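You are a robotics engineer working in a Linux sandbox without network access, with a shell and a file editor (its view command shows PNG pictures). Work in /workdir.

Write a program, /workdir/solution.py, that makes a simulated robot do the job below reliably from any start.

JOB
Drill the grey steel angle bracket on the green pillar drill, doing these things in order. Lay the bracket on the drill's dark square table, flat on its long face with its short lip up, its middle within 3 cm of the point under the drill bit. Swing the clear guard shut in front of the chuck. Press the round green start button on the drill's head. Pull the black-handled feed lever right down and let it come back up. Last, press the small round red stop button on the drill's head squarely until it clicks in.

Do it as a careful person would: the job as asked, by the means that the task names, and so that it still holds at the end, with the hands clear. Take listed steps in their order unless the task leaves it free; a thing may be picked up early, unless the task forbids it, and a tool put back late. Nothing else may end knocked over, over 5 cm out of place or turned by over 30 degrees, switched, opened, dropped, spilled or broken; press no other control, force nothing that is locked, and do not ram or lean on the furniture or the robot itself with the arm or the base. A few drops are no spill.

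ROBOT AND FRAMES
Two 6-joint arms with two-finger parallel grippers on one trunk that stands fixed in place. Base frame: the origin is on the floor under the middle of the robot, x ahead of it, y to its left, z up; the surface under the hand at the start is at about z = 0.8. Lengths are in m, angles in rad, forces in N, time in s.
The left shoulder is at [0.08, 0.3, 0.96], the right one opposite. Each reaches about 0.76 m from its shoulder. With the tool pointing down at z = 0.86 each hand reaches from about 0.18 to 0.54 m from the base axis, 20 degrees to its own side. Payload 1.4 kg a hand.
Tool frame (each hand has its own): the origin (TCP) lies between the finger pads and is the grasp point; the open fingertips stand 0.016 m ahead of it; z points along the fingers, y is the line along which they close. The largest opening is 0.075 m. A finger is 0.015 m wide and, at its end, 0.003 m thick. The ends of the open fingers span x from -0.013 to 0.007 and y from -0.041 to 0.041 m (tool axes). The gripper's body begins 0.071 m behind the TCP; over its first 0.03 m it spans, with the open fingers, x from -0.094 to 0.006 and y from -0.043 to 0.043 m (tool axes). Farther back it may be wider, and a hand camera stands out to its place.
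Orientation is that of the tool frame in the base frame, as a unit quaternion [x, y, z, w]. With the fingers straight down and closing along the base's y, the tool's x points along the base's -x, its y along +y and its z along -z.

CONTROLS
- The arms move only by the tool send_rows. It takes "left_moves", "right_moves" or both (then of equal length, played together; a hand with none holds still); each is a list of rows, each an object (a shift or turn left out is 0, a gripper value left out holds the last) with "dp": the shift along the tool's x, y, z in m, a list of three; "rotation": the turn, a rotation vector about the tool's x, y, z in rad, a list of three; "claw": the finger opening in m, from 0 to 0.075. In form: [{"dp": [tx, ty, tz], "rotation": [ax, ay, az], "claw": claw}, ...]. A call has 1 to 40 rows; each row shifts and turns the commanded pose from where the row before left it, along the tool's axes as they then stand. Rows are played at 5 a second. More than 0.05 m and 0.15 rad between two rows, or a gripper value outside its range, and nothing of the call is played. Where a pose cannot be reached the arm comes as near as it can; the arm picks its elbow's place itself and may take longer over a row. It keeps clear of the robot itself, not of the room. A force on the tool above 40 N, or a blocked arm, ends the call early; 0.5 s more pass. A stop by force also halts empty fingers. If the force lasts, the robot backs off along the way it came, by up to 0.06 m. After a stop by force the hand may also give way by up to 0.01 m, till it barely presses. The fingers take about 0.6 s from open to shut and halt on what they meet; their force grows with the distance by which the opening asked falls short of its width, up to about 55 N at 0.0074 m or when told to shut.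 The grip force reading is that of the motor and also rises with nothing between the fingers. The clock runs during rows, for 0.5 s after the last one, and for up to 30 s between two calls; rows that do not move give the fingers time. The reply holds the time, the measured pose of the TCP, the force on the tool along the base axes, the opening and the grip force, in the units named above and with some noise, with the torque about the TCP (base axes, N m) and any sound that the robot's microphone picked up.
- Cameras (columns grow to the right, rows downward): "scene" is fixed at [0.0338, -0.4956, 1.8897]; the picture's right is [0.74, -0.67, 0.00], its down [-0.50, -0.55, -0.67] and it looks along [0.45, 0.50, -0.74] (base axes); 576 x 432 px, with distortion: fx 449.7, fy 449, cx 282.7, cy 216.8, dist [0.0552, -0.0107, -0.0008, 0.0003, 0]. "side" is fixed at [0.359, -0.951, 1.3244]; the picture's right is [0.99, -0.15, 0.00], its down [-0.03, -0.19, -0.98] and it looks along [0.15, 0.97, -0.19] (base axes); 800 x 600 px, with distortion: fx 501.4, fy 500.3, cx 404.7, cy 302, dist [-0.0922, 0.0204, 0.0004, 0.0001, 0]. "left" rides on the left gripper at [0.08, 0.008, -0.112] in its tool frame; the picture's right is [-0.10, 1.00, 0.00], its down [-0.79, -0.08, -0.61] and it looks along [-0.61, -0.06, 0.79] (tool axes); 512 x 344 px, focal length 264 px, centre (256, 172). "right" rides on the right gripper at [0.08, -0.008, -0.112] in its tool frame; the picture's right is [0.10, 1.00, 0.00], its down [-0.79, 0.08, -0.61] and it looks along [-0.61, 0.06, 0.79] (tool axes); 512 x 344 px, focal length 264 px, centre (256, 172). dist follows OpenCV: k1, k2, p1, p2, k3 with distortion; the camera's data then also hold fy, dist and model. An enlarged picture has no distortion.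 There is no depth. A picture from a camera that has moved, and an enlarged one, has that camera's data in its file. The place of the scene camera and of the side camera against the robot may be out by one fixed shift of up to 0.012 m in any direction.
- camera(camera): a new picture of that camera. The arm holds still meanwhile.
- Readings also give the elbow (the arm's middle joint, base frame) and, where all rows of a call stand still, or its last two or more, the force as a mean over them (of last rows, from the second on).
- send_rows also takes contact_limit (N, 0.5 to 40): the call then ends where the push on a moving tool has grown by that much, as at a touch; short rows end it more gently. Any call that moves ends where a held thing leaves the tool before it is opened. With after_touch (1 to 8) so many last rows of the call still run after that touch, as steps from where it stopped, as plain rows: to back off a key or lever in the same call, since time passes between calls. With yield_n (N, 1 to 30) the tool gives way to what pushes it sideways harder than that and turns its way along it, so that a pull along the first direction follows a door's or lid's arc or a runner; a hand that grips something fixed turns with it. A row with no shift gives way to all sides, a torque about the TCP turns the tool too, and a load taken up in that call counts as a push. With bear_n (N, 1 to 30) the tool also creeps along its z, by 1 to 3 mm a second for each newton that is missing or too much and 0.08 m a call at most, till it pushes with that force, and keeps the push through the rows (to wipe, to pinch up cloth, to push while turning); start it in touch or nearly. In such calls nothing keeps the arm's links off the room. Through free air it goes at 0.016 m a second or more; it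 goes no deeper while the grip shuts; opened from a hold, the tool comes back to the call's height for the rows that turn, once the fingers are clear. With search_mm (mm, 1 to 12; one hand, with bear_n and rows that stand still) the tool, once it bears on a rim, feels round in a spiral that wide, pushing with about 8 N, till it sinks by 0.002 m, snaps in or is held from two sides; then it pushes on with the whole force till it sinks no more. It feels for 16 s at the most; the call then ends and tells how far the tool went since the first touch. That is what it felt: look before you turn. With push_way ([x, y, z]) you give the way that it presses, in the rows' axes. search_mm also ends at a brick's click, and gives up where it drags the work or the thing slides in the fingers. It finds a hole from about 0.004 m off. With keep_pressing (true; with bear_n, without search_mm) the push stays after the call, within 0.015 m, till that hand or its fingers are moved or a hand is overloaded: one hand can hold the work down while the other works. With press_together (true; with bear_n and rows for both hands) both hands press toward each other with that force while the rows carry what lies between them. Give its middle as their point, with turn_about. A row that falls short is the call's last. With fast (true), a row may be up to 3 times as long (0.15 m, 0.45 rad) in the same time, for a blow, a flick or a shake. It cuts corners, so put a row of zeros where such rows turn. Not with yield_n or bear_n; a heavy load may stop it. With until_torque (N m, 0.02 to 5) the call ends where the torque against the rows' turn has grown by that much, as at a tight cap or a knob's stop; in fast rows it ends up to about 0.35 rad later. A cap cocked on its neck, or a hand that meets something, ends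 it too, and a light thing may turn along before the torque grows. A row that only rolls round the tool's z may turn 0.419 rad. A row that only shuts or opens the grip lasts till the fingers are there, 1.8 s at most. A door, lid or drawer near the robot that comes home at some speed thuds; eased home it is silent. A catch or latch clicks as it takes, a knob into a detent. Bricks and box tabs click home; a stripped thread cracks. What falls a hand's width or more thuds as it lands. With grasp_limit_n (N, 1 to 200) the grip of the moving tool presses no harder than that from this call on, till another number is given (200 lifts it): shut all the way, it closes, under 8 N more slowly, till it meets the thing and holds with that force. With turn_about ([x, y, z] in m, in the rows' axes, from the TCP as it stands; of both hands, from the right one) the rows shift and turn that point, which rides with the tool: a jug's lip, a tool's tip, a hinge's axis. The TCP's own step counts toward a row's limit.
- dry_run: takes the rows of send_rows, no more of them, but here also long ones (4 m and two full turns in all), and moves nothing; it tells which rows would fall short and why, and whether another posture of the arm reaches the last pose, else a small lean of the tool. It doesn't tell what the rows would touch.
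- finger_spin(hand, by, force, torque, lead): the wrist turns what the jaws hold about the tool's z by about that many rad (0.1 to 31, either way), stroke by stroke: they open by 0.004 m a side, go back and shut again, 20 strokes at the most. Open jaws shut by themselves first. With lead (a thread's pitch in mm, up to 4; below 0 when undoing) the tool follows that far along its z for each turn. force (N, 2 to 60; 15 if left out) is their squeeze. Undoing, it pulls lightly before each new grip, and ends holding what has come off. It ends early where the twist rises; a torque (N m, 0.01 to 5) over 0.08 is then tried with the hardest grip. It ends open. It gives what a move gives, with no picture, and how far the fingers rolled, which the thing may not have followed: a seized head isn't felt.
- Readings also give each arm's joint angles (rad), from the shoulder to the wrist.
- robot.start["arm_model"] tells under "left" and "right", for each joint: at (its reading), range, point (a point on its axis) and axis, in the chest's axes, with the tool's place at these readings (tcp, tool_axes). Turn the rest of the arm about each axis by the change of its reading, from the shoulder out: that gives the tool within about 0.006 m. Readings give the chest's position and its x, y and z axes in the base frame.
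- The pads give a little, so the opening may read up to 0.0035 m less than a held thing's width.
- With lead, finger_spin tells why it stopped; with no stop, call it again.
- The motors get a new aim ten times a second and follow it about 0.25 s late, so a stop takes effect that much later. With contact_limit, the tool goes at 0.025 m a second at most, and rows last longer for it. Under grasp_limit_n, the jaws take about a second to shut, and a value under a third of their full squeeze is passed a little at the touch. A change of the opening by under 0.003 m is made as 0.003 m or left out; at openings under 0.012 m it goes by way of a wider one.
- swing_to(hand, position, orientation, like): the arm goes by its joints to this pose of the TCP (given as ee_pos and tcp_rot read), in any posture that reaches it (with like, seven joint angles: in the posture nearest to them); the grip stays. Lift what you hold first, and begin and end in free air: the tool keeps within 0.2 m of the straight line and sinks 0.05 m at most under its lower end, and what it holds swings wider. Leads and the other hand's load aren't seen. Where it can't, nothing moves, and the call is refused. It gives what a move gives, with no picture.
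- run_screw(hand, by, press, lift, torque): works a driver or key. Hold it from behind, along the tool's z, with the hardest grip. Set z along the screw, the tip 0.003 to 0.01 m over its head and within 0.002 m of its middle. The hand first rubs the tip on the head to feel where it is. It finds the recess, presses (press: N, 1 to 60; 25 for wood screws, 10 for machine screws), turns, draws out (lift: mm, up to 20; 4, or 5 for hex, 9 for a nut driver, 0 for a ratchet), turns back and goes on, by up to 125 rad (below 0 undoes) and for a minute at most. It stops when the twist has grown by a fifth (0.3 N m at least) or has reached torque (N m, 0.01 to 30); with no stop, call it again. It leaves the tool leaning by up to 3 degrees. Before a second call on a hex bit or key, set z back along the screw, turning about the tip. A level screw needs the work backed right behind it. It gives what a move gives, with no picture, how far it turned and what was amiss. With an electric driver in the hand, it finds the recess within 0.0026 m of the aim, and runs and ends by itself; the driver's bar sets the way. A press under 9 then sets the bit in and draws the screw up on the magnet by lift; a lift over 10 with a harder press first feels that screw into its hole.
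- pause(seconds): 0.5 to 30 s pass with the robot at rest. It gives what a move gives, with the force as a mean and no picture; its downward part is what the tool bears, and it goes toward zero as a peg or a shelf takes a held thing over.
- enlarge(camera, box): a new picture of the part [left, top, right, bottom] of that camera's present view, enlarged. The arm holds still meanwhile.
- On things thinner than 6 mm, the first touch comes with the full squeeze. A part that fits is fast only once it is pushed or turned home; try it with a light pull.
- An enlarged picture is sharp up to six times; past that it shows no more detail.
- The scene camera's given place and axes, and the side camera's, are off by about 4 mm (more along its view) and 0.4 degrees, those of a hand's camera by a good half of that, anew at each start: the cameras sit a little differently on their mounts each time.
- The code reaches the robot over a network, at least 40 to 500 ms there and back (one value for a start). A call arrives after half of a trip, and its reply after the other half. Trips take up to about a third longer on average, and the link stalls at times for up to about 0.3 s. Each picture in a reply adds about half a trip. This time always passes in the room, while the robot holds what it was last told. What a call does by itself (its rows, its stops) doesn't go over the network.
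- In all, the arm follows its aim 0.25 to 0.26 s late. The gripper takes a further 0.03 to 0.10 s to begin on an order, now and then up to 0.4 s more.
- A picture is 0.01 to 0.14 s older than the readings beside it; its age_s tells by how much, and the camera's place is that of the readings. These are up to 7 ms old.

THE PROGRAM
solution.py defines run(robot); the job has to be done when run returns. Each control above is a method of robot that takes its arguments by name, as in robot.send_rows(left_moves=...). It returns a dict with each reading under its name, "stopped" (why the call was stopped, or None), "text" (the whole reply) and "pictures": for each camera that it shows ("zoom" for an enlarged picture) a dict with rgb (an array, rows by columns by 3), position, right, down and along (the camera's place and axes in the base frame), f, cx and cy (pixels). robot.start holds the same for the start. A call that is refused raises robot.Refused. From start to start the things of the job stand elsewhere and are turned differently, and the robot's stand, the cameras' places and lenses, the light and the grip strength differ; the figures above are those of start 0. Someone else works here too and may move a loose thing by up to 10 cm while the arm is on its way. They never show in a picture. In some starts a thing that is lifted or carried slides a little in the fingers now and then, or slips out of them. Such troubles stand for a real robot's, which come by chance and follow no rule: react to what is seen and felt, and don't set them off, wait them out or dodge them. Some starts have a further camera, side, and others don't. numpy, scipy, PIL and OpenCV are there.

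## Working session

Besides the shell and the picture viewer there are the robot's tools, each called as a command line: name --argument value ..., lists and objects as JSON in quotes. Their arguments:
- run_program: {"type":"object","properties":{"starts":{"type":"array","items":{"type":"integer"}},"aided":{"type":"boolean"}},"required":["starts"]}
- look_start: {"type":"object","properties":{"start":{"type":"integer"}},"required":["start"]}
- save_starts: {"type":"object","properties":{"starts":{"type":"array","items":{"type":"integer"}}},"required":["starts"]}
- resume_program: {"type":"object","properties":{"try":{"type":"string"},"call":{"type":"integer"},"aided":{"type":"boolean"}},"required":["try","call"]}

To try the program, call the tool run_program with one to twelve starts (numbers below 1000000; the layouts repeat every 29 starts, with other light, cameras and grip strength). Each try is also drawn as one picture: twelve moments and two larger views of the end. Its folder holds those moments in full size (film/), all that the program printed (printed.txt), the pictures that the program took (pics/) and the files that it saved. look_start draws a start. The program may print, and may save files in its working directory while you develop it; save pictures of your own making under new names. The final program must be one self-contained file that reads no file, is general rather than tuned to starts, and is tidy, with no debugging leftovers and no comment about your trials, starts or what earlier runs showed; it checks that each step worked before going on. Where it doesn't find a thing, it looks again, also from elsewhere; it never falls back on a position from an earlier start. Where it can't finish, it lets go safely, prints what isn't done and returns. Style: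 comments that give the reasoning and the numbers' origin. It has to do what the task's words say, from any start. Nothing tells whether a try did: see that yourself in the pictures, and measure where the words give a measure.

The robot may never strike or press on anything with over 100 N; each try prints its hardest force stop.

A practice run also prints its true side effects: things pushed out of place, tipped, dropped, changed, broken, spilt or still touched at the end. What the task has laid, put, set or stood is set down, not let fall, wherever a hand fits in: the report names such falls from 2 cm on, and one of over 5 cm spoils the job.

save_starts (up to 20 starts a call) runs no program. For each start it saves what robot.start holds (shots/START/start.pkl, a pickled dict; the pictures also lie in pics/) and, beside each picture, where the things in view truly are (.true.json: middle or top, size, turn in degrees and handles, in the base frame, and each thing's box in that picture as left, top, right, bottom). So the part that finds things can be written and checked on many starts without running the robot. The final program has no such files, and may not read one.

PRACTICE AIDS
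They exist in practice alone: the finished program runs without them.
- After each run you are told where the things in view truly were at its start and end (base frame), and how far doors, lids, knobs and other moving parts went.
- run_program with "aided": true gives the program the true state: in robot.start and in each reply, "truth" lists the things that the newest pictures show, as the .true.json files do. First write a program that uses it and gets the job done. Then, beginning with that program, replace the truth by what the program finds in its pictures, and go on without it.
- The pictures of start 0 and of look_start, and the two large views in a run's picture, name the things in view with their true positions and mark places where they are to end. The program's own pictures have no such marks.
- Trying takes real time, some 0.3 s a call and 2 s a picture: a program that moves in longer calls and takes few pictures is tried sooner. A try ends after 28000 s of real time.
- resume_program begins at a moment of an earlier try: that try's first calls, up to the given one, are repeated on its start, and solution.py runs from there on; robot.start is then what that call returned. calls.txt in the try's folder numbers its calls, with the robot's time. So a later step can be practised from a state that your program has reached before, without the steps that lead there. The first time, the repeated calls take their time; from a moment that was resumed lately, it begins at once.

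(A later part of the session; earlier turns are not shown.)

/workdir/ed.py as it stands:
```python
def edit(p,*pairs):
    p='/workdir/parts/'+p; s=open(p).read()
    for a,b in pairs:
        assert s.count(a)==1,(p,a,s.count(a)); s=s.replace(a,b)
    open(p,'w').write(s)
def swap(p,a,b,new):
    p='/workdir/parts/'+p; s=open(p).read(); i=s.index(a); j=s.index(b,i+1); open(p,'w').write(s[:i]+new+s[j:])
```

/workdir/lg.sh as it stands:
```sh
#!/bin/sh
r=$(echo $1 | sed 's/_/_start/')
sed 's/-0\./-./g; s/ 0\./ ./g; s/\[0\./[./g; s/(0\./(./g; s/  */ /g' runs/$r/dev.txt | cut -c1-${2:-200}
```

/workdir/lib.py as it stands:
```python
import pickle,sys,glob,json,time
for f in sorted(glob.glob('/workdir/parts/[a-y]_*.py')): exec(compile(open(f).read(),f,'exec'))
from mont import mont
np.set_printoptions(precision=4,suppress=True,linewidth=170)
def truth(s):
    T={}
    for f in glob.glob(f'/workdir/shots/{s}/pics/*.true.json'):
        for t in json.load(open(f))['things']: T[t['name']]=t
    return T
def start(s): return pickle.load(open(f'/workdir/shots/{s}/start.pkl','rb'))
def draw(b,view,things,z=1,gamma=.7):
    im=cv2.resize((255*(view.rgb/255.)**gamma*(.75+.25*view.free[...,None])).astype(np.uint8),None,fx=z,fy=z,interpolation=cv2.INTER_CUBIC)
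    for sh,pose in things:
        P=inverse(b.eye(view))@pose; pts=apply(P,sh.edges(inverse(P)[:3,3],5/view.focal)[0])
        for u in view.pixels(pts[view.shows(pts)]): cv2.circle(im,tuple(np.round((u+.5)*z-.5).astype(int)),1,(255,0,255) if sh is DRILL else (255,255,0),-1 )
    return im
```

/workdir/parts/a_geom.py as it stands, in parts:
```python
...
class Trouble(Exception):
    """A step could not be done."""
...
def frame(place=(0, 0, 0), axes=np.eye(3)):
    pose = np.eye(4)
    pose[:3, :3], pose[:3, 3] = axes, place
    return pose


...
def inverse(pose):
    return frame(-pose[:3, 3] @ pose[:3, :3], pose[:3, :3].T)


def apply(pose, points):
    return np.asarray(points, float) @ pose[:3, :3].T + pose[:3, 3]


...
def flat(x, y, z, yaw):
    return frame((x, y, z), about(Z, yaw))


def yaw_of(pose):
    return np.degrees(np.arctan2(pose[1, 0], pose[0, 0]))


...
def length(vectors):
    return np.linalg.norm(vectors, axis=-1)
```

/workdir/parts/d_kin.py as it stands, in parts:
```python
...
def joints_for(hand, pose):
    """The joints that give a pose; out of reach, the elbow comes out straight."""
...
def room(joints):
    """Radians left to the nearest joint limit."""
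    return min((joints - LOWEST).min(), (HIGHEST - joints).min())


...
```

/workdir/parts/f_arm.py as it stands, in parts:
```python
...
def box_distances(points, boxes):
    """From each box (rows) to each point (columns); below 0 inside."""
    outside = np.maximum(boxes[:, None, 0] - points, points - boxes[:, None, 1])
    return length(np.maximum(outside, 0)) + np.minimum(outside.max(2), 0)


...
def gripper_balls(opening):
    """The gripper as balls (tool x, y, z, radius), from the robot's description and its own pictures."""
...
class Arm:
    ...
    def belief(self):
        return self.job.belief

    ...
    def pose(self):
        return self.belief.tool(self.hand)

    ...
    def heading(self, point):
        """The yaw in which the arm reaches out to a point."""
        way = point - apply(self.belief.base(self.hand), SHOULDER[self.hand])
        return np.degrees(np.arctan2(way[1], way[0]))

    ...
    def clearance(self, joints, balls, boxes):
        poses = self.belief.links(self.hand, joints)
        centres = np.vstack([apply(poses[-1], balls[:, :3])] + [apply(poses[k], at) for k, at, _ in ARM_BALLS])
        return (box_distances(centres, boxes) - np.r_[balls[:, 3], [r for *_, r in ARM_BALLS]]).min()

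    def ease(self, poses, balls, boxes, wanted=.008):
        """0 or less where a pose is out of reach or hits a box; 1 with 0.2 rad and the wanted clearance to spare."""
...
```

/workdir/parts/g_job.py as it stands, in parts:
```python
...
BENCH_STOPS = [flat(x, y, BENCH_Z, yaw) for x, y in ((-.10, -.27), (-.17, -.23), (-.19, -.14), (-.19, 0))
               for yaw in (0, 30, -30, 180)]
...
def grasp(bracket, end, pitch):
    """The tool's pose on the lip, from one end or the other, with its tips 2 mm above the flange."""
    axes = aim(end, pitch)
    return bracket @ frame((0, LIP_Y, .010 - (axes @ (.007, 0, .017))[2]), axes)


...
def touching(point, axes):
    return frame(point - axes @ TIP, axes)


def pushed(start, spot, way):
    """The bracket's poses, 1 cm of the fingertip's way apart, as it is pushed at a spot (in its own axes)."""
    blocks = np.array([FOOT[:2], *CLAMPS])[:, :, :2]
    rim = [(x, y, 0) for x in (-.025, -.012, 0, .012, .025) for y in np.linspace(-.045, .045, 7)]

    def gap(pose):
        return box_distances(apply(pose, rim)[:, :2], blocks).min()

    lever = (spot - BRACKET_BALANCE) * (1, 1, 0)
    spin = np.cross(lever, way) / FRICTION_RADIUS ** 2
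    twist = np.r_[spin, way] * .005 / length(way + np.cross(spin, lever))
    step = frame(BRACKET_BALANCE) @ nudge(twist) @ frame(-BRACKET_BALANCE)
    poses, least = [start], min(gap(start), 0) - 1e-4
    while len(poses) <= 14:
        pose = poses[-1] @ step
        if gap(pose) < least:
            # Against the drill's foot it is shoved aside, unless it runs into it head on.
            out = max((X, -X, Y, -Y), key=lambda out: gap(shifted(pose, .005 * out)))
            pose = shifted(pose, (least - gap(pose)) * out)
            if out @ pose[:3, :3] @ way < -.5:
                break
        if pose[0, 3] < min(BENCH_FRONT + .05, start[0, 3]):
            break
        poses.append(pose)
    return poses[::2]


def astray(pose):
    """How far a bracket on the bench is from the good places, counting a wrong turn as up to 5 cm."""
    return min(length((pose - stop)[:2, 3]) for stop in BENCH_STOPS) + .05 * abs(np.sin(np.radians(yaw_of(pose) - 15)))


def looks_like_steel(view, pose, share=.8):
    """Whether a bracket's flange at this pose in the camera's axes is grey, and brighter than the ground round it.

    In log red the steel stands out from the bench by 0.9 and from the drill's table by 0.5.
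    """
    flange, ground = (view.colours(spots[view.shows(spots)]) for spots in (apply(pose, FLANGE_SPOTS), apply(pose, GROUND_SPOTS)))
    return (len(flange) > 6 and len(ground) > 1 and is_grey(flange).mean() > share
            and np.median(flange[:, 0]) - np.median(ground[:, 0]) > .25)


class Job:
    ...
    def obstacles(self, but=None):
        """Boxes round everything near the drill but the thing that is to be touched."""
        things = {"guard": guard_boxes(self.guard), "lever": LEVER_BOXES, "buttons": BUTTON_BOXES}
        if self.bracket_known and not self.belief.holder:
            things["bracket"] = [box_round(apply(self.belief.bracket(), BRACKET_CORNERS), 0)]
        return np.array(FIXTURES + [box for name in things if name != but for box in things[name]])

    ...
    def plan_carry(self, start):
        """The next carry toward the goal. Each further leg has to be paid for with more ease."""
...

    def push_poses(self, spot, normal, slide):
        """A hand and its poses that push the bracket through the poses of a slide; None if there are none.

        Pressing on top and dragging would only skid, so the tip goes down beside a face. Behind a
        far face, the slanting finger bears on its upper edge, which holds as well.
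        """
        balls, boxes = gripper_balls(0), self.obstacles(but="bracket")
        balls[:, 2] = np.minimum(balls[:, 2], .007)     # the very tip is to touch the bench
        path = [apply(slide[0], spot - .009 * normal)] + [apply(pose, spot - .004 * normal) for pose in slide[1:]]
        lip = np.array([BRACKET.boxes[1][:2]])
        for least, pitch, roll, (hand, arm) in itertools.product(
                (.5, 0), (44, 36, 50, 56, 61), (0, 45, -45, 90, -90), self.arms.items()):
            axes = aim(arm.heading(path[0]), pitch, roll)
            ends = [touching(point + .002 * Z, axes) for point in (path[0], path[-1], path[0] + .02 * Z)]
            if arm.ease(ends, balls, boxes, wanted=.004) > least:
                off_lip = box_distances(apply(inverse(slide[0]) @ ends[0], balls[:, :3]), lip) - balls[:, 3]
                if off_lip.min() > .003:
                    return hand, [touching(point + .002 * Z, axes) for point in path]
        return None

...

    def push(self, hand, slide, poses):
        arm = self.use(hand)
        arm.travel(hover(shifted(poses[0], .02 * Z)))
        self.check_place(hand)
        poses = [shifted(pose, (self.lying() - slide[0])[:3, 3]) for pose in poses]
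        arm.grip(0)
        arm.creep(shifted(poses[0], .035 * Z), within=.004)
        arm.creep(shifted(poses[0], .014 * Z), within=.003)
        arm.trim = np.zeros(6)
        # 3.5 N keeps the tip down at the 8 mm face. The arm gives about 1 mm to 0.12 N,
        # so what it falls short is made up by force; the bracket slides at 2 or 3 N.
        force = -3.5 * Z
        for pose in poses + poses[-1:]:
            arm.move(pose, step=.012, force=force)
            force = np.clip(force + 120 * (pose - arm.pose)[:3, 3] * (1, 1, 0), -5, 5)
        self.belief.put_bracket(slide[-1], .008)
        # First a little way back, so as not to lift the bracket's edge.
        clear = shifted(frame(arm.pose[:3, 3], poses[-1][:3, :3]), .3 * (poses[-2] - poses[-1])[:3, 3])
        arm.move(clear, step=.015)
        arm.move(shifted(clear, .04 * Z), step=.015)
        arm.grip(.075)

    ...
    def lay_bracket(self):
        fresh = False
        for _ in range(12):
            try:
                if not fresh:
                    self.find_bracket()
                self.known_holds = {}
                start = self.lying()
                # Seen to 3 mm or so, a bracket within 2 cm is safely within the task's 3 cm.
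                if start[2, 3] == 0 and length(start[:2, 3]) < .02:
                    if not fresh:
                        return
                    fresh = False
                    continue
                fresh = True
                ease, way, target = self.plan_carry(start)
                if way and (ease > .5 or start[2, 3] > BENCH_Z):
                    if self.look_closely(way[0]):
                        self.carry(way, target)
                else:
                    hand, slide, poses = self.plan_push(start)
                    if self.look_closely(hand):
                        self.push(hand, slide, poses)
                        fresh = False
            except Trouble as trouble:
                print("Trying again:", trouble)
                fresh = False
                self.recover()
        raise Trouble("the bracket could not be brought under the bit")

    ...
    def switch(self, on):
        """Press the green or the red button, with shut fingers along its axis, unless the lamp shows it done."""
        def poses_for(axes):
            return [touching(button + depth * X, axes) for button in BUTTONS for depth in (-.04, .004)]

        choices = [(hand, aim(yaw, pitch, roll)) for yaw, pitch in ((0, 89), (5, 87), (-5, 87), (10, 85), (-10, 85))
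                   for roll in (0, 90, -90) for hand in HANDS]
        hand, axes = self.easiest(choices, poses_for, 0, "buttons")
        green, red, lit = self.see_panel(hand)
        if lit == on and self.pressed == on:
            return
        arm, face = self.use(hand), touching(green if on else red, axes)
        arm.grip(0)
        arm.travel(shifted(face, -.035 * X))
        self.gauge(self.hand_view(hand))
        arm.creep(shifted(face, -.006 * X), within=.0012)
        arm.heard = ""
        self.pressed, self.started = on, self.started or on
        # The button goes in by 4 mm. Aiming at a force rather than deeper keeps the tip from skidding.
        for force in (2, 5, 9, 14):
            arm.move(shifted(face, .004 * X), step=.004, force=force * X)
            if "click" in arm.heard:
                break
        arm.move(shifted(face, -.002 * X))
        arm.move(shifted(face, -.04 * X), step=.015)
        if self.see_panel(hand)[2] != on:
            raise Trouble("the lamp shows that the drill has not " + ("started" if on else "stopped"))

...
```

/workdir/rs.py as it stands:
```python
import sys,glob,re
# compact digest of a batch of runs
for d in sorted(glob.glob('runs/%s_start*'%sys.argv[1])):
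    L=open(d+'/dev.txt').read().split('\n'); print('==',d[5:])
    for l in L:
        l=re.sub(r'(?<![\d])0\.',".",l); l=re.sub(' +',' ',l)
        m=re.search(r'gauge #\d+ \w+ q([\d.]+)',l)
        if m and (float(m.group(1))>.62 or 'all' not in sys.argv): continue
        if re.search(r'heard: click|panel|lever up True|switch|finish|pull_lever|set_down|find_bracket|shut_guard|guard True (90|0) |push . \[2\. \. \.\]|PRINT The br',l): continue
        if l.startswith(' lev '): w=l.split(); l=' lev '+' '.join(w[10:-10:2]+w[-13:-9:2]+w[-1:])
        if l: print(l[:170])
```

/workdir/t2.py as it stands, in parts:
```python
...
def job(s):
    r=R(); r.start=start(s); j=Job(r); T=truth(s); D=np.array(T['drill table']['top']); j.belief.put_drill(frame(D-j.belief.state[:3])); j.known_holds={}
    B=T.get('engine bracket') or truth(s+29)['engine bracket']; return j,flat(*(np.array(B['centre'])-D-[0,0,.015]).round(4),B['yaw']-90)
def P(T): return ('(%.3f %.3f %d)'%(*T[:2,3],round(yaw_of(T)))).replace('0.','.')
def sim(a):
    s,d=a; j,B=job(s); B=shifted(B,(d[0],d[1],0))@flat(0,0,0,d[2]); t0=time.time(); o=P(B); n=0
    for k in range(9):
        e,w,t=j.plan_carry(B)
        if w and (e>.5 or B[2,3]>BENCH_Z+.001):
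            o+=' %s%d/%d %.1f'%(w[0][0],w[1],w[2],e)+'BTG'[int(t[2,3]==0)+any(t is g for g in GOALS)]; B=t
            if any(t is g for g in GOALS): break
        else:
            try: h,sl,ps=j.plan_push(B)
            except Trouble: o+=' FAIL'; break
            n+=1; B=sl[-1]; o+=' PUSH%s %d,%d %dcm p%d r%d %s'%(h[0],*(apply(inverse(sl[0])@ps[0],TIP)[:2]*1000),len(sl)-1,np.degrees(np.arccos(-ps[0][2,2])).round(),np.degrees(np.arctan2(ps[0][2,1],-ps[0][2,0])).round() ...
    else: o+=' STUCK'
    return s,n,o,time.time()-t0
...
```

```bash
cd /workdir && cat > t10.py <<'EOF'
from t2 import *
j,B=job(28); arm=j.arms['right']
def g(br,pitch,al): return grasp(br@frame((al,0,0)),0,pitch)
for spot,nrm in PUSH_SPOTS:
    if nrm[0]<=0 and nrm[1]==0: continue
    sl=pushed(B,spot,nrm); print(spot[:2],nrm[:2],len(sl),bool(j.push_poses(spot,nrm,sl)))
    for b in sl[1:]:
        o=P(b)
        for al in (0,-.012,-.02):
            best=(-9,)
            for pitch in (46,50,54,58,38):
                for jaws in (.036,.026):
                    p=g(b,pitch,al); balls,boxes=gripper_balls(jaws),j.obstacles(but='bracket'); q=j.belief.joints_for('right',p)
                    best=max(best,(round(min(room(q)/.2,arm.clearance(q,balls,boxes)/.008),2),pitch,jaws,round(q[2],2),round(arm.clearance(q,balls,boxes)*1e3)))
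            o+='  %s'%(tuple(float(x) for x in best),)
        print('   ',o)
EOF
python3 t10.py
```

```text
[-0.025 -0.036] [1. 0.] 5 True
    (.117 -.170 7)  (-1.25, 58.0, 0.036, 0.24, -8.0)  (-1.25, 58.0, 0.036, 0.24, -7.0)  (-1.25, 58.0, 0.036, 0.24, -7.0)
    (.122 -.171 14)  (-1.25, 58.0, 0.036, 0.24, -7.0)  (-1.25, 58.0, 0.036, 0.24, -7.0)  (-1.25, 58.0, 0.036, 0.24, -6.0)
    (.127 -.172 21)  (-1.25, 58.0, 0.036, 0.24, -7.0)  (-1.25, 58.0, 0.036, 0.24, -6.0)  (-1.25, 58.0, 0.036, 0.24, -6.0)
    (.132 -.172 28)  (-1.25, 58.0, 0.036, 0.24, -7.0)  (-1.25, 58.0, 0.036, 0.24, -6.0)  (-1.25, 58.0, 0.036, 0.24, -6.0)
[-0.025 -0.02 ] [1. 0.] 5 True
    (.119 -.170 7)  (-1.25, 58.0, 0.036, 0.24, -8.0)  (-1.25, 58.0, 0.036, 0.24, -7.0)  (-1.25, 58.0, 0.036, 0.24, -7.0)
    (.126 -.171 14)  (-1.25, 58.0, 0.036, 0.24, -8.0)  (-1.25, 58.0, 0.036, 0.24, -7.0)  (-1.25, 58.0, 0.036, 0.24, -7.0)
    (.133 -.172 21)  (-1.25, 58.0, 0.036, 0.24, -7.0)  (-1.25, 58.0, 0.036, 0.24, -7.0)  (-1.25, 58.0, 0.036, 0.24, -6.0)
    (.140 -.172 27)  (-1.25, 58.0, 0.036, 0.24, -7.0)  (-1.25, 58.0, 0.036, 0.24, -7.0)  (-1.25, 58.0, 0.036, 0.24, -6.0)
[-0.025 -0.005] [1. 0.] 7 False
    (.121 -.170 5)  (-1.25, 58.0, 0.036, 0.24, -8.0)  (-1.25, 58.0, 0.036, 0.24, -8.0)  (-1.25, 58.0, 0.036, 0.24, -8.0)
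    (.131 -.169 9)  (-1.25, 58.0, 0.036, 0.24, -8.0)  (-1.25, 58.0, 0.036, 0.24, -8.0)  (-1.25, 58.0, 0.036, 0.24, -7.0)
    (.140 -.171 14)  (-1.25, 58.0, 0.036, 0.24, -8.0)  (-1.25, 58.0, 0.036, 0.24, -8.0)  (-1.25, 58.0, 0.036, 0.24, -7.0)
    (.149 -.171 18)  (-1.25, 58.0, 0.036, 0.24, -8.0)  (-1.25, 58.0, 0.036, 0.24, -8.0)  (-1.25, 58.0, 0.036, 0.24, -7.0)
    (.158 -.172 23)  (-1.25, 58.0, 0.036, 0.24, -8.0)  (-1.25, 58.0, 0.036, 0.24, -8.0)  (-1.25, 58.0, 0.036, 0.24, -7.0)
    (.167 -.172 27)  (-1.25, 58.0, 0.036, 0.24, -8.0)  (-1.25, 58.0, 0.036, 0.24, -8.0)  (-1.25, 58.0, 0.036, 0.24, -7.0)
[-0.025  0.008] [1. 0.] 7 False
    (.122 -.170 0)  (-1.25, 58.0, 0.036, 0.24, -9.0)  (-1.25, 58.0, 0.036, 0.24, -9.0)  (-1.25, 58.0, 0.036, 0.24, -8.0)
    (.132 -.170 0)  (-1.25, 58.0, 0.036, 0.24, -9.0)  (-1.25, 58.0, 0.036, 0.24, -9.0)  (-1.25, 58.0, 0.036, 0.24, -9.0)
    (.142 -.170 0)  (-1.25, 58.0, 0.036, 0.24, -10.0)  (-1.25, 58.0, 0.036, 0.24, -9.0)  (-1.25, 58.0, 0.036, 0.24, -9.0)
    (.152 -.170 0)  (-1.25, 54.0, 0.036, 0.24, -2.0)  (-1.25, 58.0, 0.036, 0.24, -10.0)  (-1.25, 58.0, 0.036, 0.24, -9.0)
    (.162 -.170 0)  (-1.25, 54.0, 0.036, 0.24, -2.0)  (-1.25, 54.0, 0.036, 0.24, -2.0)  (-1.25, 58.0, 0.036, 0.24, -10.0)
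    (.172 -.170 0)  (-1.25, 54.0, 0.036, 0.24, -3.0)  (-1.25, 54.0, 0.036, 0.24, -2.0)  (-1.25, 54.0, 0.036, 0.24, -2.0)
[-0.025  0.021] [1. 0.] 8 False
    (.120 -.170 -5)  (-1.25, 58.0, 0.036, 0.24, -10.0)  (-1.25, 58.0, 0.036, 0.24, -10.0)  (-1.25, 54.0, 0.036, 0.24, -8.0)
    (.128 -.171 -9)  (-1.25, 54.0, 0.036, 0.24, -2.0)  (-1.25, 54.0, 0.036, 0.24, -7.0)  (-1.25, 50.0, 0.036, 0.24, -4.0)
    (.136 -.172 -14)  (-1.25, 54.0, 0.036, 0.24, -4.0)  (-1.25, 54.0, 0.036, 0.24, -7.0)  (-1.25, 50.0, 0.036, 0.24, -6.0)
    (.144 -.174 -18)  (-1.25, 54.0, 0.036, 0.24, -5.0)  (-1.25, 54.0, 0.036, 0.24, -7.0)  (-1.25, 50.0, 0.036, 0.24, -7.0)
    (.152 -.177 -23)  (-1.25, 54.0, 0.036, 0.24, -7.0)  (-1.25, 54.0, 0.036, 0.24, -7.0)  (-1.25, 50.0, 0.036, 0.24, -6.0)
    (.159 -.180 -27)  (-1.25, 54.0, 0.036, 0.24, -9.0)  (-1.25, 54.0, 0.036, 0.24, -8.0)  (-1.25, 54.0, 0.036, 0.24, -8.0)
    (.166 -.184 -32)  (-1.25, 50.0, 0.036, 0.24, -9.0)  (-1.25, 50.0, 0.036, 0.24, -9.0)  (-1.25, 50.0, 0.036, 0.24, -8.0)
[ 0.    -0.045] [0. 1.] 1 True
```

```bash
cd /workdir && python3 - <<'EOF'
from ed import *
edit('g_job.py',('''        if pose[0, 3] < min(BENCH_FRONT + .05, start[0, 3]):
            break
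''','''        # Never toward the bench's edge, nor away from the robot where its reach is nearly at an end.
        if not min(BENCH_FRONT + .05, start[0, 3] - 1e-4) < pose[0, 3] < max(.03, start[0, 3] + 1e-4):
            break
'''),('for force in (2, 5, 9, 14):','for force in (3, 6, 10, 14):'))
EOF
cat > t10.py <<'EOF'
from t2 import *
import t2
def one(dx):
    j0=t2.job
    def jb(s):
        j,B=j0(s); j.belief.state[46]=dx; j.belief.state[34+3]=dx/.0042*np.pi/180; return j,B
    t2.job=jb; r=sim((28,(0,0,0))); t2.job=j0; return dx,r[2],round(r[3])
if __name__=='__main__':
    import multiprocessing as mp
    for r in mp.Pool().map(one,[-.02,-.01,0,.01]): print(*r)
EOF
OMP_NUM_THREADS=1 python3 t10.py; ./lg.sh 022_28 160 | sed -n 1,30p
```

```text
-0.02 (.112 -.170 0) FAIL 0
-0.01 (.112 -.170 0) FAIL 0
0 (.112 -.170 0) PUSHr 34,-19 4cm p61 r90 (.084 -.172 -27) PUSHr 34,20 7cm p56 r90 (.029 -.168 4) PUSHr 33,20 7cm p50 r45 (-.024 -.187 36) l0/46 0.8T l0/74 1.0G 2
0.01 (.112 -.170 0) PUSHr 34,-4 6cm p61 r90 (.057 -.172 -27) PUSHr 33,20 7cm p50 r90 (.002 -.168 5) PUSHr 33,20 7cm p44 r45 (-.051 -.187 36) PUSHr 33,8 7cm p44 r0 (-.107 -.228 36) l0/50 1.0T l0/74 1.0G 1
#6 t17 find_bracket 
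#6 t17 finish 
 gauge #7 scene q0.91 [. . .] [. . .]
 spot True [.83, .83, .83] (.112 -.170 -.120 y-0) true (.112 -.170 -.120 y0 t0)
 gauge #9 right q0.95 [-2.3 -2.4 -1.1] [-10. 20. -12.]
 gauge #11 right q0.82 [ .3 -.6 -.4] [ 3. -6. -2.]
 spot True [.98, .83] (.116 -.167 -.119 y-0) true (.112 -.170 -.120 y0 t0)
#11 t33 push right at [ .034 -.036] 3cm to (.097 -.172 -.120 y-21) p61 r90
 place [1.0] (.116 -.167 -.119 y-0) true (.112 -.170 -.120 y0 t0)
PRINT Trying again: something is in the way of the right hand
#22 t54 recover 
#24 t58 find_bracket 
 gauge #26 right q0.87 [ .3 -. -.1] [ . -3. -1.]
 spot True [1.0, .88] (.112 -.170 -.120 y0) true (.112 -.170 -.120 y0 t0)
 gauge #28 right q0.87 [-.1 -.3 .1] [-2. 2. -1.]
 spot True [.98, .89] (.114 -.168 -.119 y-1) true (.112 -.170 -.120 y0 t0)
#28 t72 push right at [-.034 -.036] 2cm to (.122 -.171 -.120 y15) p50 r90
 place [1.0] (.114 -.168 -.119 y-0) true (.112 -.170 -.120 y0 t0)
 lag -4,-3,-2 -8,-1,-1
 ! 40 ['stopped in row 3 (right hand): the force on the tool passed its limit at 40 N (the readings are from after the']
PRINT Trying again: the right hand was stopped: stopped in row 3 (right hand): the force on the tool passed its limit at 40 N (the readings are from after the s
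#40 t93 recover 
#43 t98 find_bracket 
 gauge #45 right q0.86 [ .2 . -. ] [-1. -2. -1.]
 spot True [1.0, .89] (.127 -.168 -.120 y6) true (.128 -.169 -.120 y6 t0)
PRINT Trying again: the bracket lies where no hand can take or push it
#45 t102 recover 
#47 t109 find_bracket 
 gauge #49 right q0.94 [-. -.1 -.1] [ 1. 2. -1.]
 spot True [1.0, .9] (.127 -.169 -.120 y6) true (.128 -.169 -.120 y6 t0)
```

run_program --starts '[57,86]' --aided true

```text
start 57: the program ran to its end; ended at 122 s after 71 calls; force stops 0; side effects: none; picture: runs/030_start57/film.png
truly, at the start (base frame, m): engine bracket middle [0.712, 0.03, 0.815], turned 90.0 degrees; drill table top [0.6, 0.2, 0.92], turned -90.0 degrees; chuck guard middle [0.583, 0.317, 1.076], turned to 90.0 degrees (shut 0.0, open 100.0); pillar drill start button middle [0.526, 0.228, 1.25], slid to -0.0 (shut 0.0, open 0.004); drill feed lever middle [0.541, 0.111, 1.305], turned to -0.0 degrees (shut 0.0, open 100.0); pillar drill stop button middle [0.526, 0.172, 1.25], slid to -0.0 (shut 0.0, open 0.004); wire wheel start button middle [0.531, -0.41, 0.86], slid to -0.0 (shut 0.0, open 0.004); wire wheel stop button middle [0.531, -0.465, 0.86], slid to -0.0 (shut 0.0, open 0.004); drill chuck middle [0.6, 0.2, 1.069], turned to 0.0 degrees (shut 0.0, open 360.0); drill quill middle [0.6, 0.2, 1.143], slid to -0.0 (shut 0.0, open 0.08); hand tools drawer middle [0.553, 0.0, 0.659], slid to 0.0 (shut 0.0, open 0.359)
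truly, at the end (base frame, m): engine bracket middle [0.711, 0.029, 0.815], turned 89.0 degrees; drill table top [0.6, 0.2, 0.92], turned -90.0 degrees; chuck guard middle [0.583, 0.317, 1.076], turned to 90.0 degrees (shut 0.0, open 100.0); pillar drill start button middle [0.526, 0.228, 1.25], slid to -0.0 (shut 0.0, open 0.004); drill feed lever middle [0.541, 0.111, 1.305], turned to -0.0 degrees (shut 0.0, open 100.0); pillar drill stop button middle [0.526, 0.172, 1.25], slid to -0.0 (shut 0.0, open 0.004); wire wheel start button middle [0.531, -0.41, 0.86], slid to -0.0 (shut 0.0, open 0.004); drill chuck middle [0.6, 0.2, 1.069], turned to 0.0 degrees (shut 0.0, open 360.0); drill quill middle [0.6, 0.2, 1.143], slid to -0.0 (shut 0.0, open 0.08); wire brush wheel middle [0.62, -0.58, 0.96], turned to 0.0 degrees (shut 0.0, open 360.0)
truly, parts that move: chuck guard turns from 0 (shut) to 100 (open) degrees: 90 at the start, 90 to 90 on the way, 90 at the end; pillar drill start button slides from 0 (shut) to 4 (open) mm: -0 at the start, -0 to -0 on the way, -0 at the end; drill feed lever turns from 0 (shut) to 100 (open) degrees: -0 at the start, -0 to -0 on the way, -0 at the end; pillar drill stop button slides from 0 (shut) to 4 (open) mm: -0 at the start, -0 to -0 on the way, -0 at the end; wire wheel start button slides from 0 (shut) to 4 (open) mm: -0 at the start, -0 to -0 on the way, -0 at the end; wire wheel stop button slides from 0 (shut) to 4 (open) mm: -0 at the start, -0 to -0 on the way, -0 at the end; drill chuck turns from 0 (shut) to 360 (open) degrees: 0 at the start, 0 to 0 on the way, 0 at the end; drill quill slides from 0 (shut) to 80 (open) mm: -0 at the start, -0 to -0 on the way, -0 at the end
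Trying again: something is in the way of the right hand
Trying again: the bracket lies where no hand can take or push it
Trying again: the bracket lies where no hand can take or push it
Trying again: the bracket lies where no hand can take or push it
Trying again: the bracket lies where no hand can take or push it
Trying again: the bracket lies where no hand can take or push it
Trying again: the bracket lies where no hand can take or push it
Trying again: the bracket lies where no hand can take or push it
Trying again: the bracket lies where no hand can take or push it
Trying again: the bracket lies where no hand can take or push it
Trying again: the bracket lies where no hand can take or push it
Trying again: the bracket lies where no hand can take or push it
Giving up: the bracket could not be brought under the bit
Not done: lay the bracket under the bit; shut the guard; make sure that the bracket is still under the bit; start the drill; pull the feed lever; stop the drill; take the hands away
calls 72 t 122.0 cpu 18

start 86: the program ran to its end; ended at 132 s after 81 calls; force stops 0; side effects: none; picture: runs/030_start86/film.png
truly, at the start (base frame, m): engine bracket middle [0.712, 0.03, 0.815], turned 90.0 degrees; drill table top [0.6, 0.2, 0.92], turned -90.0 degrees; chuck guard middle [0.583, 0.317, 1.076], turned to 90.0 degrees (shut 0.0, open 100.0); pillar drill start button middle [0.526, 0.228, 1.25], slid to -0.0 (shut 0.0, open 0.004); drill feed lever middle [0.541, 0.111, 1.305], turned to -0.0 degrees (shut 0.0, open 100.0); pillar drill stop button middle [0.526, 0.172, 1.25], slid to -0.0 (shut 0.0, open 0.004); wire wheel stop button middle [0.531, -0.465, 0.86], slid to -0.0 (shut 0.0, open 0.004); drill chuck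 middle [0.6, 0.2, 1.069], turned to 0.0 degrees (shut 0.0, open 360.0); wire brush wheel middle [0.62, -0.58, 0.96], turned to 0.0 degrees (shut 0.0, open 360.0); drill quill middle [0.6, 0.2, 1.143], slid to -0.0 (shut 0.0, open 0.08); hand tools drawer middle [0.553, 0.0, 0.659], slid to 0.0 (shut 0.0, open 0.359)
truly, at the end (base frame, m): engine bracket middle [0.712, 0.03, 0.815], turned 90.0 degrees; drill table top [0.6, 0.2, 0.92], turned -90.0 degrees; chuck guard middle [0.583, 0.317, 1.076], turned to 90.0 degrees (shut 0.0, open 100.0); pillar drill start button middle [0.526, 0.228, 1.25], slid to -0.0 (shut 0.0, open 0.004); drill feed lever middle [0.541, 0.111, 1.305], turned to -0.0 degrees (shut 0.0, open 100.0); pillar drill stop button middle [0.526, 0.172, 1.25], slid to -0.0 (shut 0.0, open 0.004); wire wheel start button middle [0.531, -0.41, 0.86], slid to -0.0 (shut 0.0, open 0.004); wire wheel stop button middle [0.531, -0.465, 0.86], slid to -0.0 (shut 0.0, open 0.004); drill chuck middle [0.6, 0.2, 1.069], turned to 0.0 degrees (shut 0.0, open 360.0); drill quill middle [0.6, 0.2, 1.143], slid to -0.0 (shut 0.0, open 0.08); wire brush wheel middle [0.62, -0.58, 0.96], turned to 0.0 degrees (shut 0.0, open 360.0)
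truly, parts that move: chuck guard turns from 0 (shut) to 100 (open) degrees: 90 at the start, 90 to 90 on the way, 90 at the end; pillar drill start button slides from 0 (shut) to 4 (open) mm: -0 at the start, -0 to -0 on the way, -0 at the end; drill feed lever turns from 0 (shut) to 100 (open) degrees: -0 at the start, -0 to -0 on the way, -0 at the end; pillar drill stop button slides from 0 (shut) to 4 (open) mm: -0 at the start, -0 to -0 on the way, -0 at the end; wire wheel stop button slides from 0 (shut) to 4 (open) mm: -0 at the start, -0 to -0 on the way, -0 at the end; drill chuck turns from 0 (shut) to 360 (open) degrees: 0 at the start, 0 to 0 on the way, 0 at the end; wire brush wheel turns from 0 (shut) to 360 (open) degrees: 0 at the start, 0 to 0 on the way, 0 at the end; drill quill slides from 0 (shut) to 80 (open) mm: -0 at the start, -0 to -0 on the way, -0 at the end
Trying again: the bracket lies where no hand can take or push it
Trying again: the bracket lies where no hand can take or push it
Trying again: the bracket lies where no hand can take or push it
Trying again: the bracket lies where no hand can take or push it
Trying again: the bracket lies where no hand can take or push it
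Trying again: the bracket lies where no hand can take or push it
Trying again: the bracket lies where no hand can take or push it
Trying again: the bracket lies where no hand can take or push it
Trying again: the bracket lies where no hand can take or push it
Trying again: the bracket lies where no hand can take or push it
Trying again: the bracket lies where no hand can take or push it
Giving up: the bracket could not be brought under the bit
Not done: lay the bracket under the bit; shut the guard; make sure that the bracket is still under the bit; start the drill; pull the feed lever; stop the drill; take the hands away
calls 82 t 131.7 cpu 18
```

```bash
cd /workdir && python3 rs.py 030 | cut -c1-130 | head -70
```

```text
== 030_start57
 spot True [.98, .98, .98] (.112 -.170 -.120 y-0) true (.112 -.170 -.120 y0 t0)
 spot True [1.0, .88] (.113 -.170 -.119 y-0) true (.112 -.170 -.120 y0 t0)
#11 t31 push right at [ .034 -.02 ] 4cm to (.084 -.172 -.120 y-28) p61 r90
 place [1.0] (.112 -.170 -.119 y-0) true (.112 -.170 -.120 y0 t0)
PRINT Trying again: something is in the way of the right hand
#22 t48 recover 
 spot True [1.0, .88] (.112 -.170 -.120 y-1) true (.111 -.171 -.120 y-1 t0)
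PRINT Trying again: the bracket lies where no hand can take or push it
#26 t56 recover 
 spot True [1.0, .88] (.111 -.170 -.120 y-1) true (.111 -.171 -.120 y-1 t0)
PRINT Trying again: the bracket lies where no hand can take or push it
#30 t62 recover 
 spot True [1.0, .9] (.112 -.170 -.120 y-1) true (.111 -.171 -.120 y-1 t0)
PRINT Trying again: the bracket lies where no hand can take or push it
#34 t67 recover 
 spot True [1.0, .88] (.112 -.170 -.120 y-0) true (.111 -.171 -.120 y-1 t0)
PRINT Trying again: the bracket lies where no hand can take or push it
#38 t72 recover 
 spot True [1.0, .95] (.112 -.170 -.120 y-1) true (.111 -.171 -.120 y-1 t0)
PRINT Trying again: the bracket lies where no hand can take or push it
#42 t78 recover 
 spot True [1.0, .9] (.112 -.170 -.120 y-1) true (.111 -.171 -.120 y-1 t0)
PRINT Trying again: the bracket lies where no hand can take or push it
#46 t83 recover 
 spot True [1.0, .88] (.112 -.170 -.120 y-1) true (.111 -.171 -.120 y-1 t0)
PRINT Trying again: the bracket lies where no hand can take or push it
#50 t89 recover 
 spot True [1.0, .95] (.112 -.170 -.120 y-1) true (.111 -.171 -.120 y-1 t0)
PRINT Trying again: the bracket lies where no hand can take or push it
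#54 t94 recover 
 spot True [1.0, .9] (.112 -.170 -.120 y-1) true (.111 -.171 -.120 y-1 t0)
PRINT Trying again: the bracket lies where no hand can take or push it
#58 t99 recover 
 spot True [1.0, .9] (.112 -.171 -.120 y-1) true (.111 -.171 -.120 y-1 t0)
PRINT Trying again: the bracket lies where no hand can take or push it
#62 t105 recover 
 spot True [1.0, .9] (.112 -.170 -.120 y-1) true (.111 -.171 -.120 y-1 t0)
PRINT Trying again: the bracket lies where no hand can take or push it
#66 t110 recover 
PRINT Giving up: the bracket could not be brought under the bit
PRINT Not done: lay the bracket under the bit; shut the guard; make sure that the bracket is still under the bit; start the drill;
#68 t114 recover 
calls 72 t 122.0 cpu 18
== 030_start86
 spot True [.88, .87, .72] (.113 -.170 -.120 y0) true (.112 -.170 -.120 y0 t0)
 spot True [1.0, .88] (.113 -.170 -.119 y-0) true (.112 -.170 -.120 y0 t0)
#11 t32 push right at [ .034 -.036] 3cm to (.098 -.172 -.120 y-21) p61 r90
 place [1.0] (.113 -.170 -.119 y-0) true (.112 -.170 -.120 y0 t0)
 creep r #21 [-8.9 -2.7 -3.1] [ .1 -. -. ] trim [-.1 .3 .2 -.1 .1 .3]
 creep r #26 [-8.9 -4.4 2.5] [-.5 -.2 .1] trim [-. -1.2 2.2 -1. .1 . ]
 lag -7,-3,5 11,2,36 13,6,42 2,3,13 -1,1,5
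 spot True [1.0, .93] (.113 -.169 -.120 y0) true (.112 -.170 -.120 y0 t0)
PRINT Trying again: the bracket lies where no hand can take or push it
#36 t69 recover 
 spot True [1.0, .93] (.113 -.170 -.120 y0) true (.112 -.170 -.120 y0 t0)
PRINT Trying again: the bracket lies where no hand can take or push it
#40 t74 recover 
 spot True [1.0, .95] (.112 -.169 -.120 y0) true (.112 -.170 -.120 y0 t0)
PRINT Trying again: the bracket lies where no hand can take or push it
#44 t79 recover 
 spot True [1.0, .89] (.112 -.169 -.120 y0) true (.112 -.170 -.120 y0 t0)
PRINT Trying again: the bracket lies where no hand can take or push it
#48 t84 recover 
 spot True [1.0, .93] (.112 -.170 -.120 y0) true (.112 -.170 -.120 y0 t0)
PRINT Trying again: the bracket lies where no hand can take or push it
#52 t89 recover 
 spot True [1.0, .89] (.112 -.170 -.120 y0) true (.112 -.170 -.120 y0 t0)
PRINT Trying again: the bracket lies where no hand can take or push it
#56 t94 recover 
```

```bash
cd /workdir && cp -r parts keep/parts_v2 && python3 - <<'EOF'
from ed import *
swap('g_job.py','def astray(pose):','def looks_like_steel','''def pivoted(start):
    """The bracket's poses, 1 cm apart, as its free end is pressed toward the drill's foot and drawn to the robot.

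    This needs the lip to lie by the foot's side. The foot then takes the pressure, and the fingertip's
    friction only has to turn the bracket on the lip's nearer corner. Past 35 degrees that corner would skid.
    """
    side = -np.sign(start[0, 0])
    corner = frame((side * .025, .045, 0))
    if box_distances((start @ corner)[None, :2, 3], np.array([FOOT[:2]])[:, :, :2]) > .012:
        return []
    poses = [start @ corner @ flat(0, 0, 0, side * 6.4 * step) @ inverse(corner) for step in range(8)]
    return list(itertools.takewhile(lambda pose: -pose[1, 1] * np.sign(pose[1, 3]) > np.cos(np.radians(35)), poses))


def slides_from(start):
    """Each way to shift a bracket on the bench: spot, direction into the face, depth to aim at, and its poses."""
    for spot, normal in PUSH_SPOTS:
        yield spot, normal, -.004, pushed(start, spot, normal)      # the tip's middle stays 4 mm off the face
    yield np.array([-.012 * np.sign(start[0, 0]), -.045, 0]), Y, .008, pivoted(start)


def astray(pose):
    """How far a bracket on the bench is from the good places, counting a wrong turn as up to 5 cm."""
    return min(length((pose - stop)[:2, 3]) for stop in BENCH_STOPS) + .05 * abs(np.sin(np.radians(yaw_of(pose) - 15)))


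''')
swap('g_job.py','    def push_poses(','    def push(self','''    def push_poses(self, spot, normal, depth, slide, least):
        """A hand and its poses that push the bracket through a slide with over the least ease, or None.

        Pressing on top and dragging would only skid, so the tip goes down beside a face. Behind a
        far face, the slanting finger bears on its upper edge, which holds as well.
        """
        balls, boxes = gripper_balls(0), self.obstacles(but="bracket")
        balls[:, 2] = np.minimum(balls[:, 2], .007)     # the very tip is to touch the bench
        path = [apply(slide[0], spot - .009 * normal)] + [apply(pose, spot + depth * normal) for pose in slide[1:]]
        if depth > 0:
            path.insert(1, apply(slide[0], spot + depth * normal))
        lip = np.array([BRACKET.boxes[1][:2]])
        for pitch, roll, (hand, arm) in itertools.product((44, 36, 50, 56, 61), (0, 45, -45, 90, -90), self.arms.items()):
            axes = aim(arm.heading(path[0]), pitch, roll)
            if depth > 0 and axes[:, 0] @ slide[0][:3, :3] @ normal < -.5:
                continue        # the fingers' slanting side would meet the corner before the tip meets the face
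            ends = [touching(point + .002 * Z, axes) for point in (path[0], path[-1], path[0] + .02 * Z)]
            if arm.ease(ends, balls, boxes, wanted=.004) > least:
                off_lip = box_distances(apply(inverse(slide[0]) @ ends[0], balls[:, :3]), lip) - balls[:, 3]
                if off_lip.min() > .003:
                    return hand, [touching(point + .002 * Z, axes) for point in path]
        return None

    def plan_push(self, start):
        """The first of a short series of pushes after which the bracket is easy to pick up (best-first search)."""
        def pushes_from(pose, done, least):
            for *push, slide in slides_from(pose):
                if len(slide) > 2 and self.push_poses(*push, slide[:3], least):
                    # One more push has to gain 2 cm to be worth while.
                    yield from ((astray(slide[count - 1]) + .02 * len(done), done, push, slide[:count])
                                for count in range(3, len(slide) + 1))

        nearest = astray(start), None
        # With a nearly straight elbow the tip jumps off the bench, so such pushes come last.
        for least in (1, .5, 0):
            waiting, seen = list(pushes_from(start, [], .99 * least)), set()
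            while waiting and len(seen) < 40:
                waiting.sort(key=lambda item: -item[0])
                _, done, push, slide = waiting.pop()
                cell = (*np.round(slide[-1][:2, 3] / .012), round(yaw_of(slide[-1]) / 10))
                plan = cell not in seen and self.push_poses(*push, slide, .99 * least)
                if plan:
                    seen.add(cell)
                    series = done + [(plan[0], slide, plan[1])]
                    # A push falls short by a centimetre at times, so the bracket has to be easy to take there too.
                    if all(self.plan_carry(pose)[0] > .5 for pose in slide[-2:]):
                        return series[0]
                    nearest = min(nearest, (astray(slide[-1]), series[0]), key=lambda item: item[0])
                    waiting += pushes_from(slide[-1], series, .99 * least)
        if nearest[1] is None:
            raise Trouble("the bracket lies where no hand can take or push it")
        return nearest[1]

''')
edit('../t2.py',("o+=' PUSH%s %d,%d %dcm p%d r%d %s'%(h[0],","o+=' PUSH%s e%.2f %d,%d %dcm p%d r%d %s'%(h[0],j.belief.joints_for(h,ps[0])[2],"))
EOF
OMP_NUM_THREADS=1 python3 t10.py;  OMP_NUM_THREADS=1 python3 t2.py
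```

```text
-0.02 (.112 -.170 0) PUSHr e0.73 -11,-53 3cm p50 r90 (.096 -.176 -19) PUSHr e0.52 34,-4 2cm p61 r90 (.078 -.172 -28) PUSHr e0.70 33,7 7cm p61 r90 (.017 -.172 -28) PUSHr e0.94 34,21 7cm p50 r90 (-.038 -.167 3) PUSHr e1.53 -33,-35 2cm p44 r0 (-.028 -.171 18) PUSHr e0.74 33,7 7cm p44 r0 (-.095 -.193 18) PUSHr e1.39 33,8 7cm p44 r0 (-.161 -.214 18) l0/74 1.0G 5
-0.01 (.112 -.170 0) PUSHr e0.86 -12,-54 5cm p50 r90 (.084 -.176 -32) PUSHr e0.62 34,20 7cm p61 r90 (.031 -.168 0) PUSHr e0.82 33,20 7cm p50 r90 (-.024 -.182 31) PUSHr e0.90 33,7 7cm p44 r0 (-.084 -.219 31) l0/50 1.0T l0/74 1.0G 2
0 (.112 -.170 0) PUSHr e0.72 -11,-53 4cm p44 r90 (.090 -.176 -26) PUSHr e0.65 34,8 7cm p56 r90 (.027 -.172 -26) PUSHr e0.80 34,21 7cm p44 r90 (-.028 -.168 6) PUSHr e1.00 33,20 7cm p44 r45 (-.081 -.189 38) PUSHr e1.42 33,-5 7cm p44 r0 (-.141 -.214 6) l0/74 0.6G 2
0.01 (.112 -.170 0) PUSHr e0.85 -12,-53 5cm p44 r90 (.084 -.176 -32) PUSHr e0.75 33,21 7cm p56 r90 (.031 -.168 0) PUSHr e0.75 33,20 7cm p50 r45 (-.024 -.182 31) PUSHr e1.08 33,8 7cm p44 r0 (-.084 -.219 31) l0/50 1.0T l0/74 1.0G 1
1 (-.029 -.176 0) PUSHr e1.02 34,20 7cm p50 r0 (-.083 -.190 32) PUSHr e1.36 34,8 7cm p44 r0 (-.143 -.227 32) r0/66 1.0T l0/74 1.0G 1s
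3 (.104 -.230 0) PUSHr e0.62 34,-4 7cm p56 r90 (.041 -.213 -32) PUSHr e0.72 33,20 7cm p50 r0 (-.013 -.197 0) r0/38 0.7B r0/50 1.0T l0/74 1.0G 3s
12 (-.058 -.172 0) PUSHr e1.63 -33,-36 2cm p44 r0 (-.048 -.171 14) PUSHr e1.10 34,21 7cm p44 r45 (-.097 -.202 46) r0/50 1.0T l0/74 1.0G 1s
15 (-.036 -.177 0) PUSHr e0.83 34,20 2cm p44 r0 (-.052 -.178 9) PUSHr e1.05 33,7 7cm p44 r0 (-.121 -.193 9) PUSHr e1.58 33,8 5cm p44 r0 (-.171 -.200 9) l0/74 1.0G 0s
22 (.098 -.229 0) PUSHr e0.69 34,8 7cm p56 r90 (.028 -.229 0) r0/50 1.0T l0/74 1.0G 1s
24 (-.141 -.165 0) PUSHr e1.92 34,8 5cm p44 r0 (-.191 -.165 0) r0/74 1.0G 0s
26 (-.089 -.186 0) PUSHr e1.57 34,20 7cm p44 r0 (-.143 -.202 32) r0/74 0.5G 0s
28 (.112 -.170 0) PUSHr e0.72 -11,-53 4cm p44 r90 (.090 -.176 -26) PUSHr e0.65 34,8 7cm p56 r90 (.027 -.172 -26) PUSHr e0.80 34,21 7cm p44 r90 (-.028 -.168 6) PUSHr e1.00 33,20 7cm p44 r45 (-.081 -.189 38) PUSHr e1.42 33,-5 7cm p44 r0 (-.141 -.214 6) l0/74 0.6G 2s
```

```bash
cd /workdir && python3 - <<'EOF'
from ed import *
edit('g_job.py',('''        fresh = False
        for _ in range(12):
            try:''','''        """Look, make one carry or push, and look again, until the bracket is seen under the bit."""
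        fresh, mishaps = False, 0
        for _ in range(24):
            try:'''),('''                print("Trying again:", trouble)
                fresh = False
''','''                fresh, mishaps = False, mishaps + 1
                if mishaps > 8:
                    raise
                print("Trying again:", trouble)
'''))
EOF
```

```text
(no output)
```

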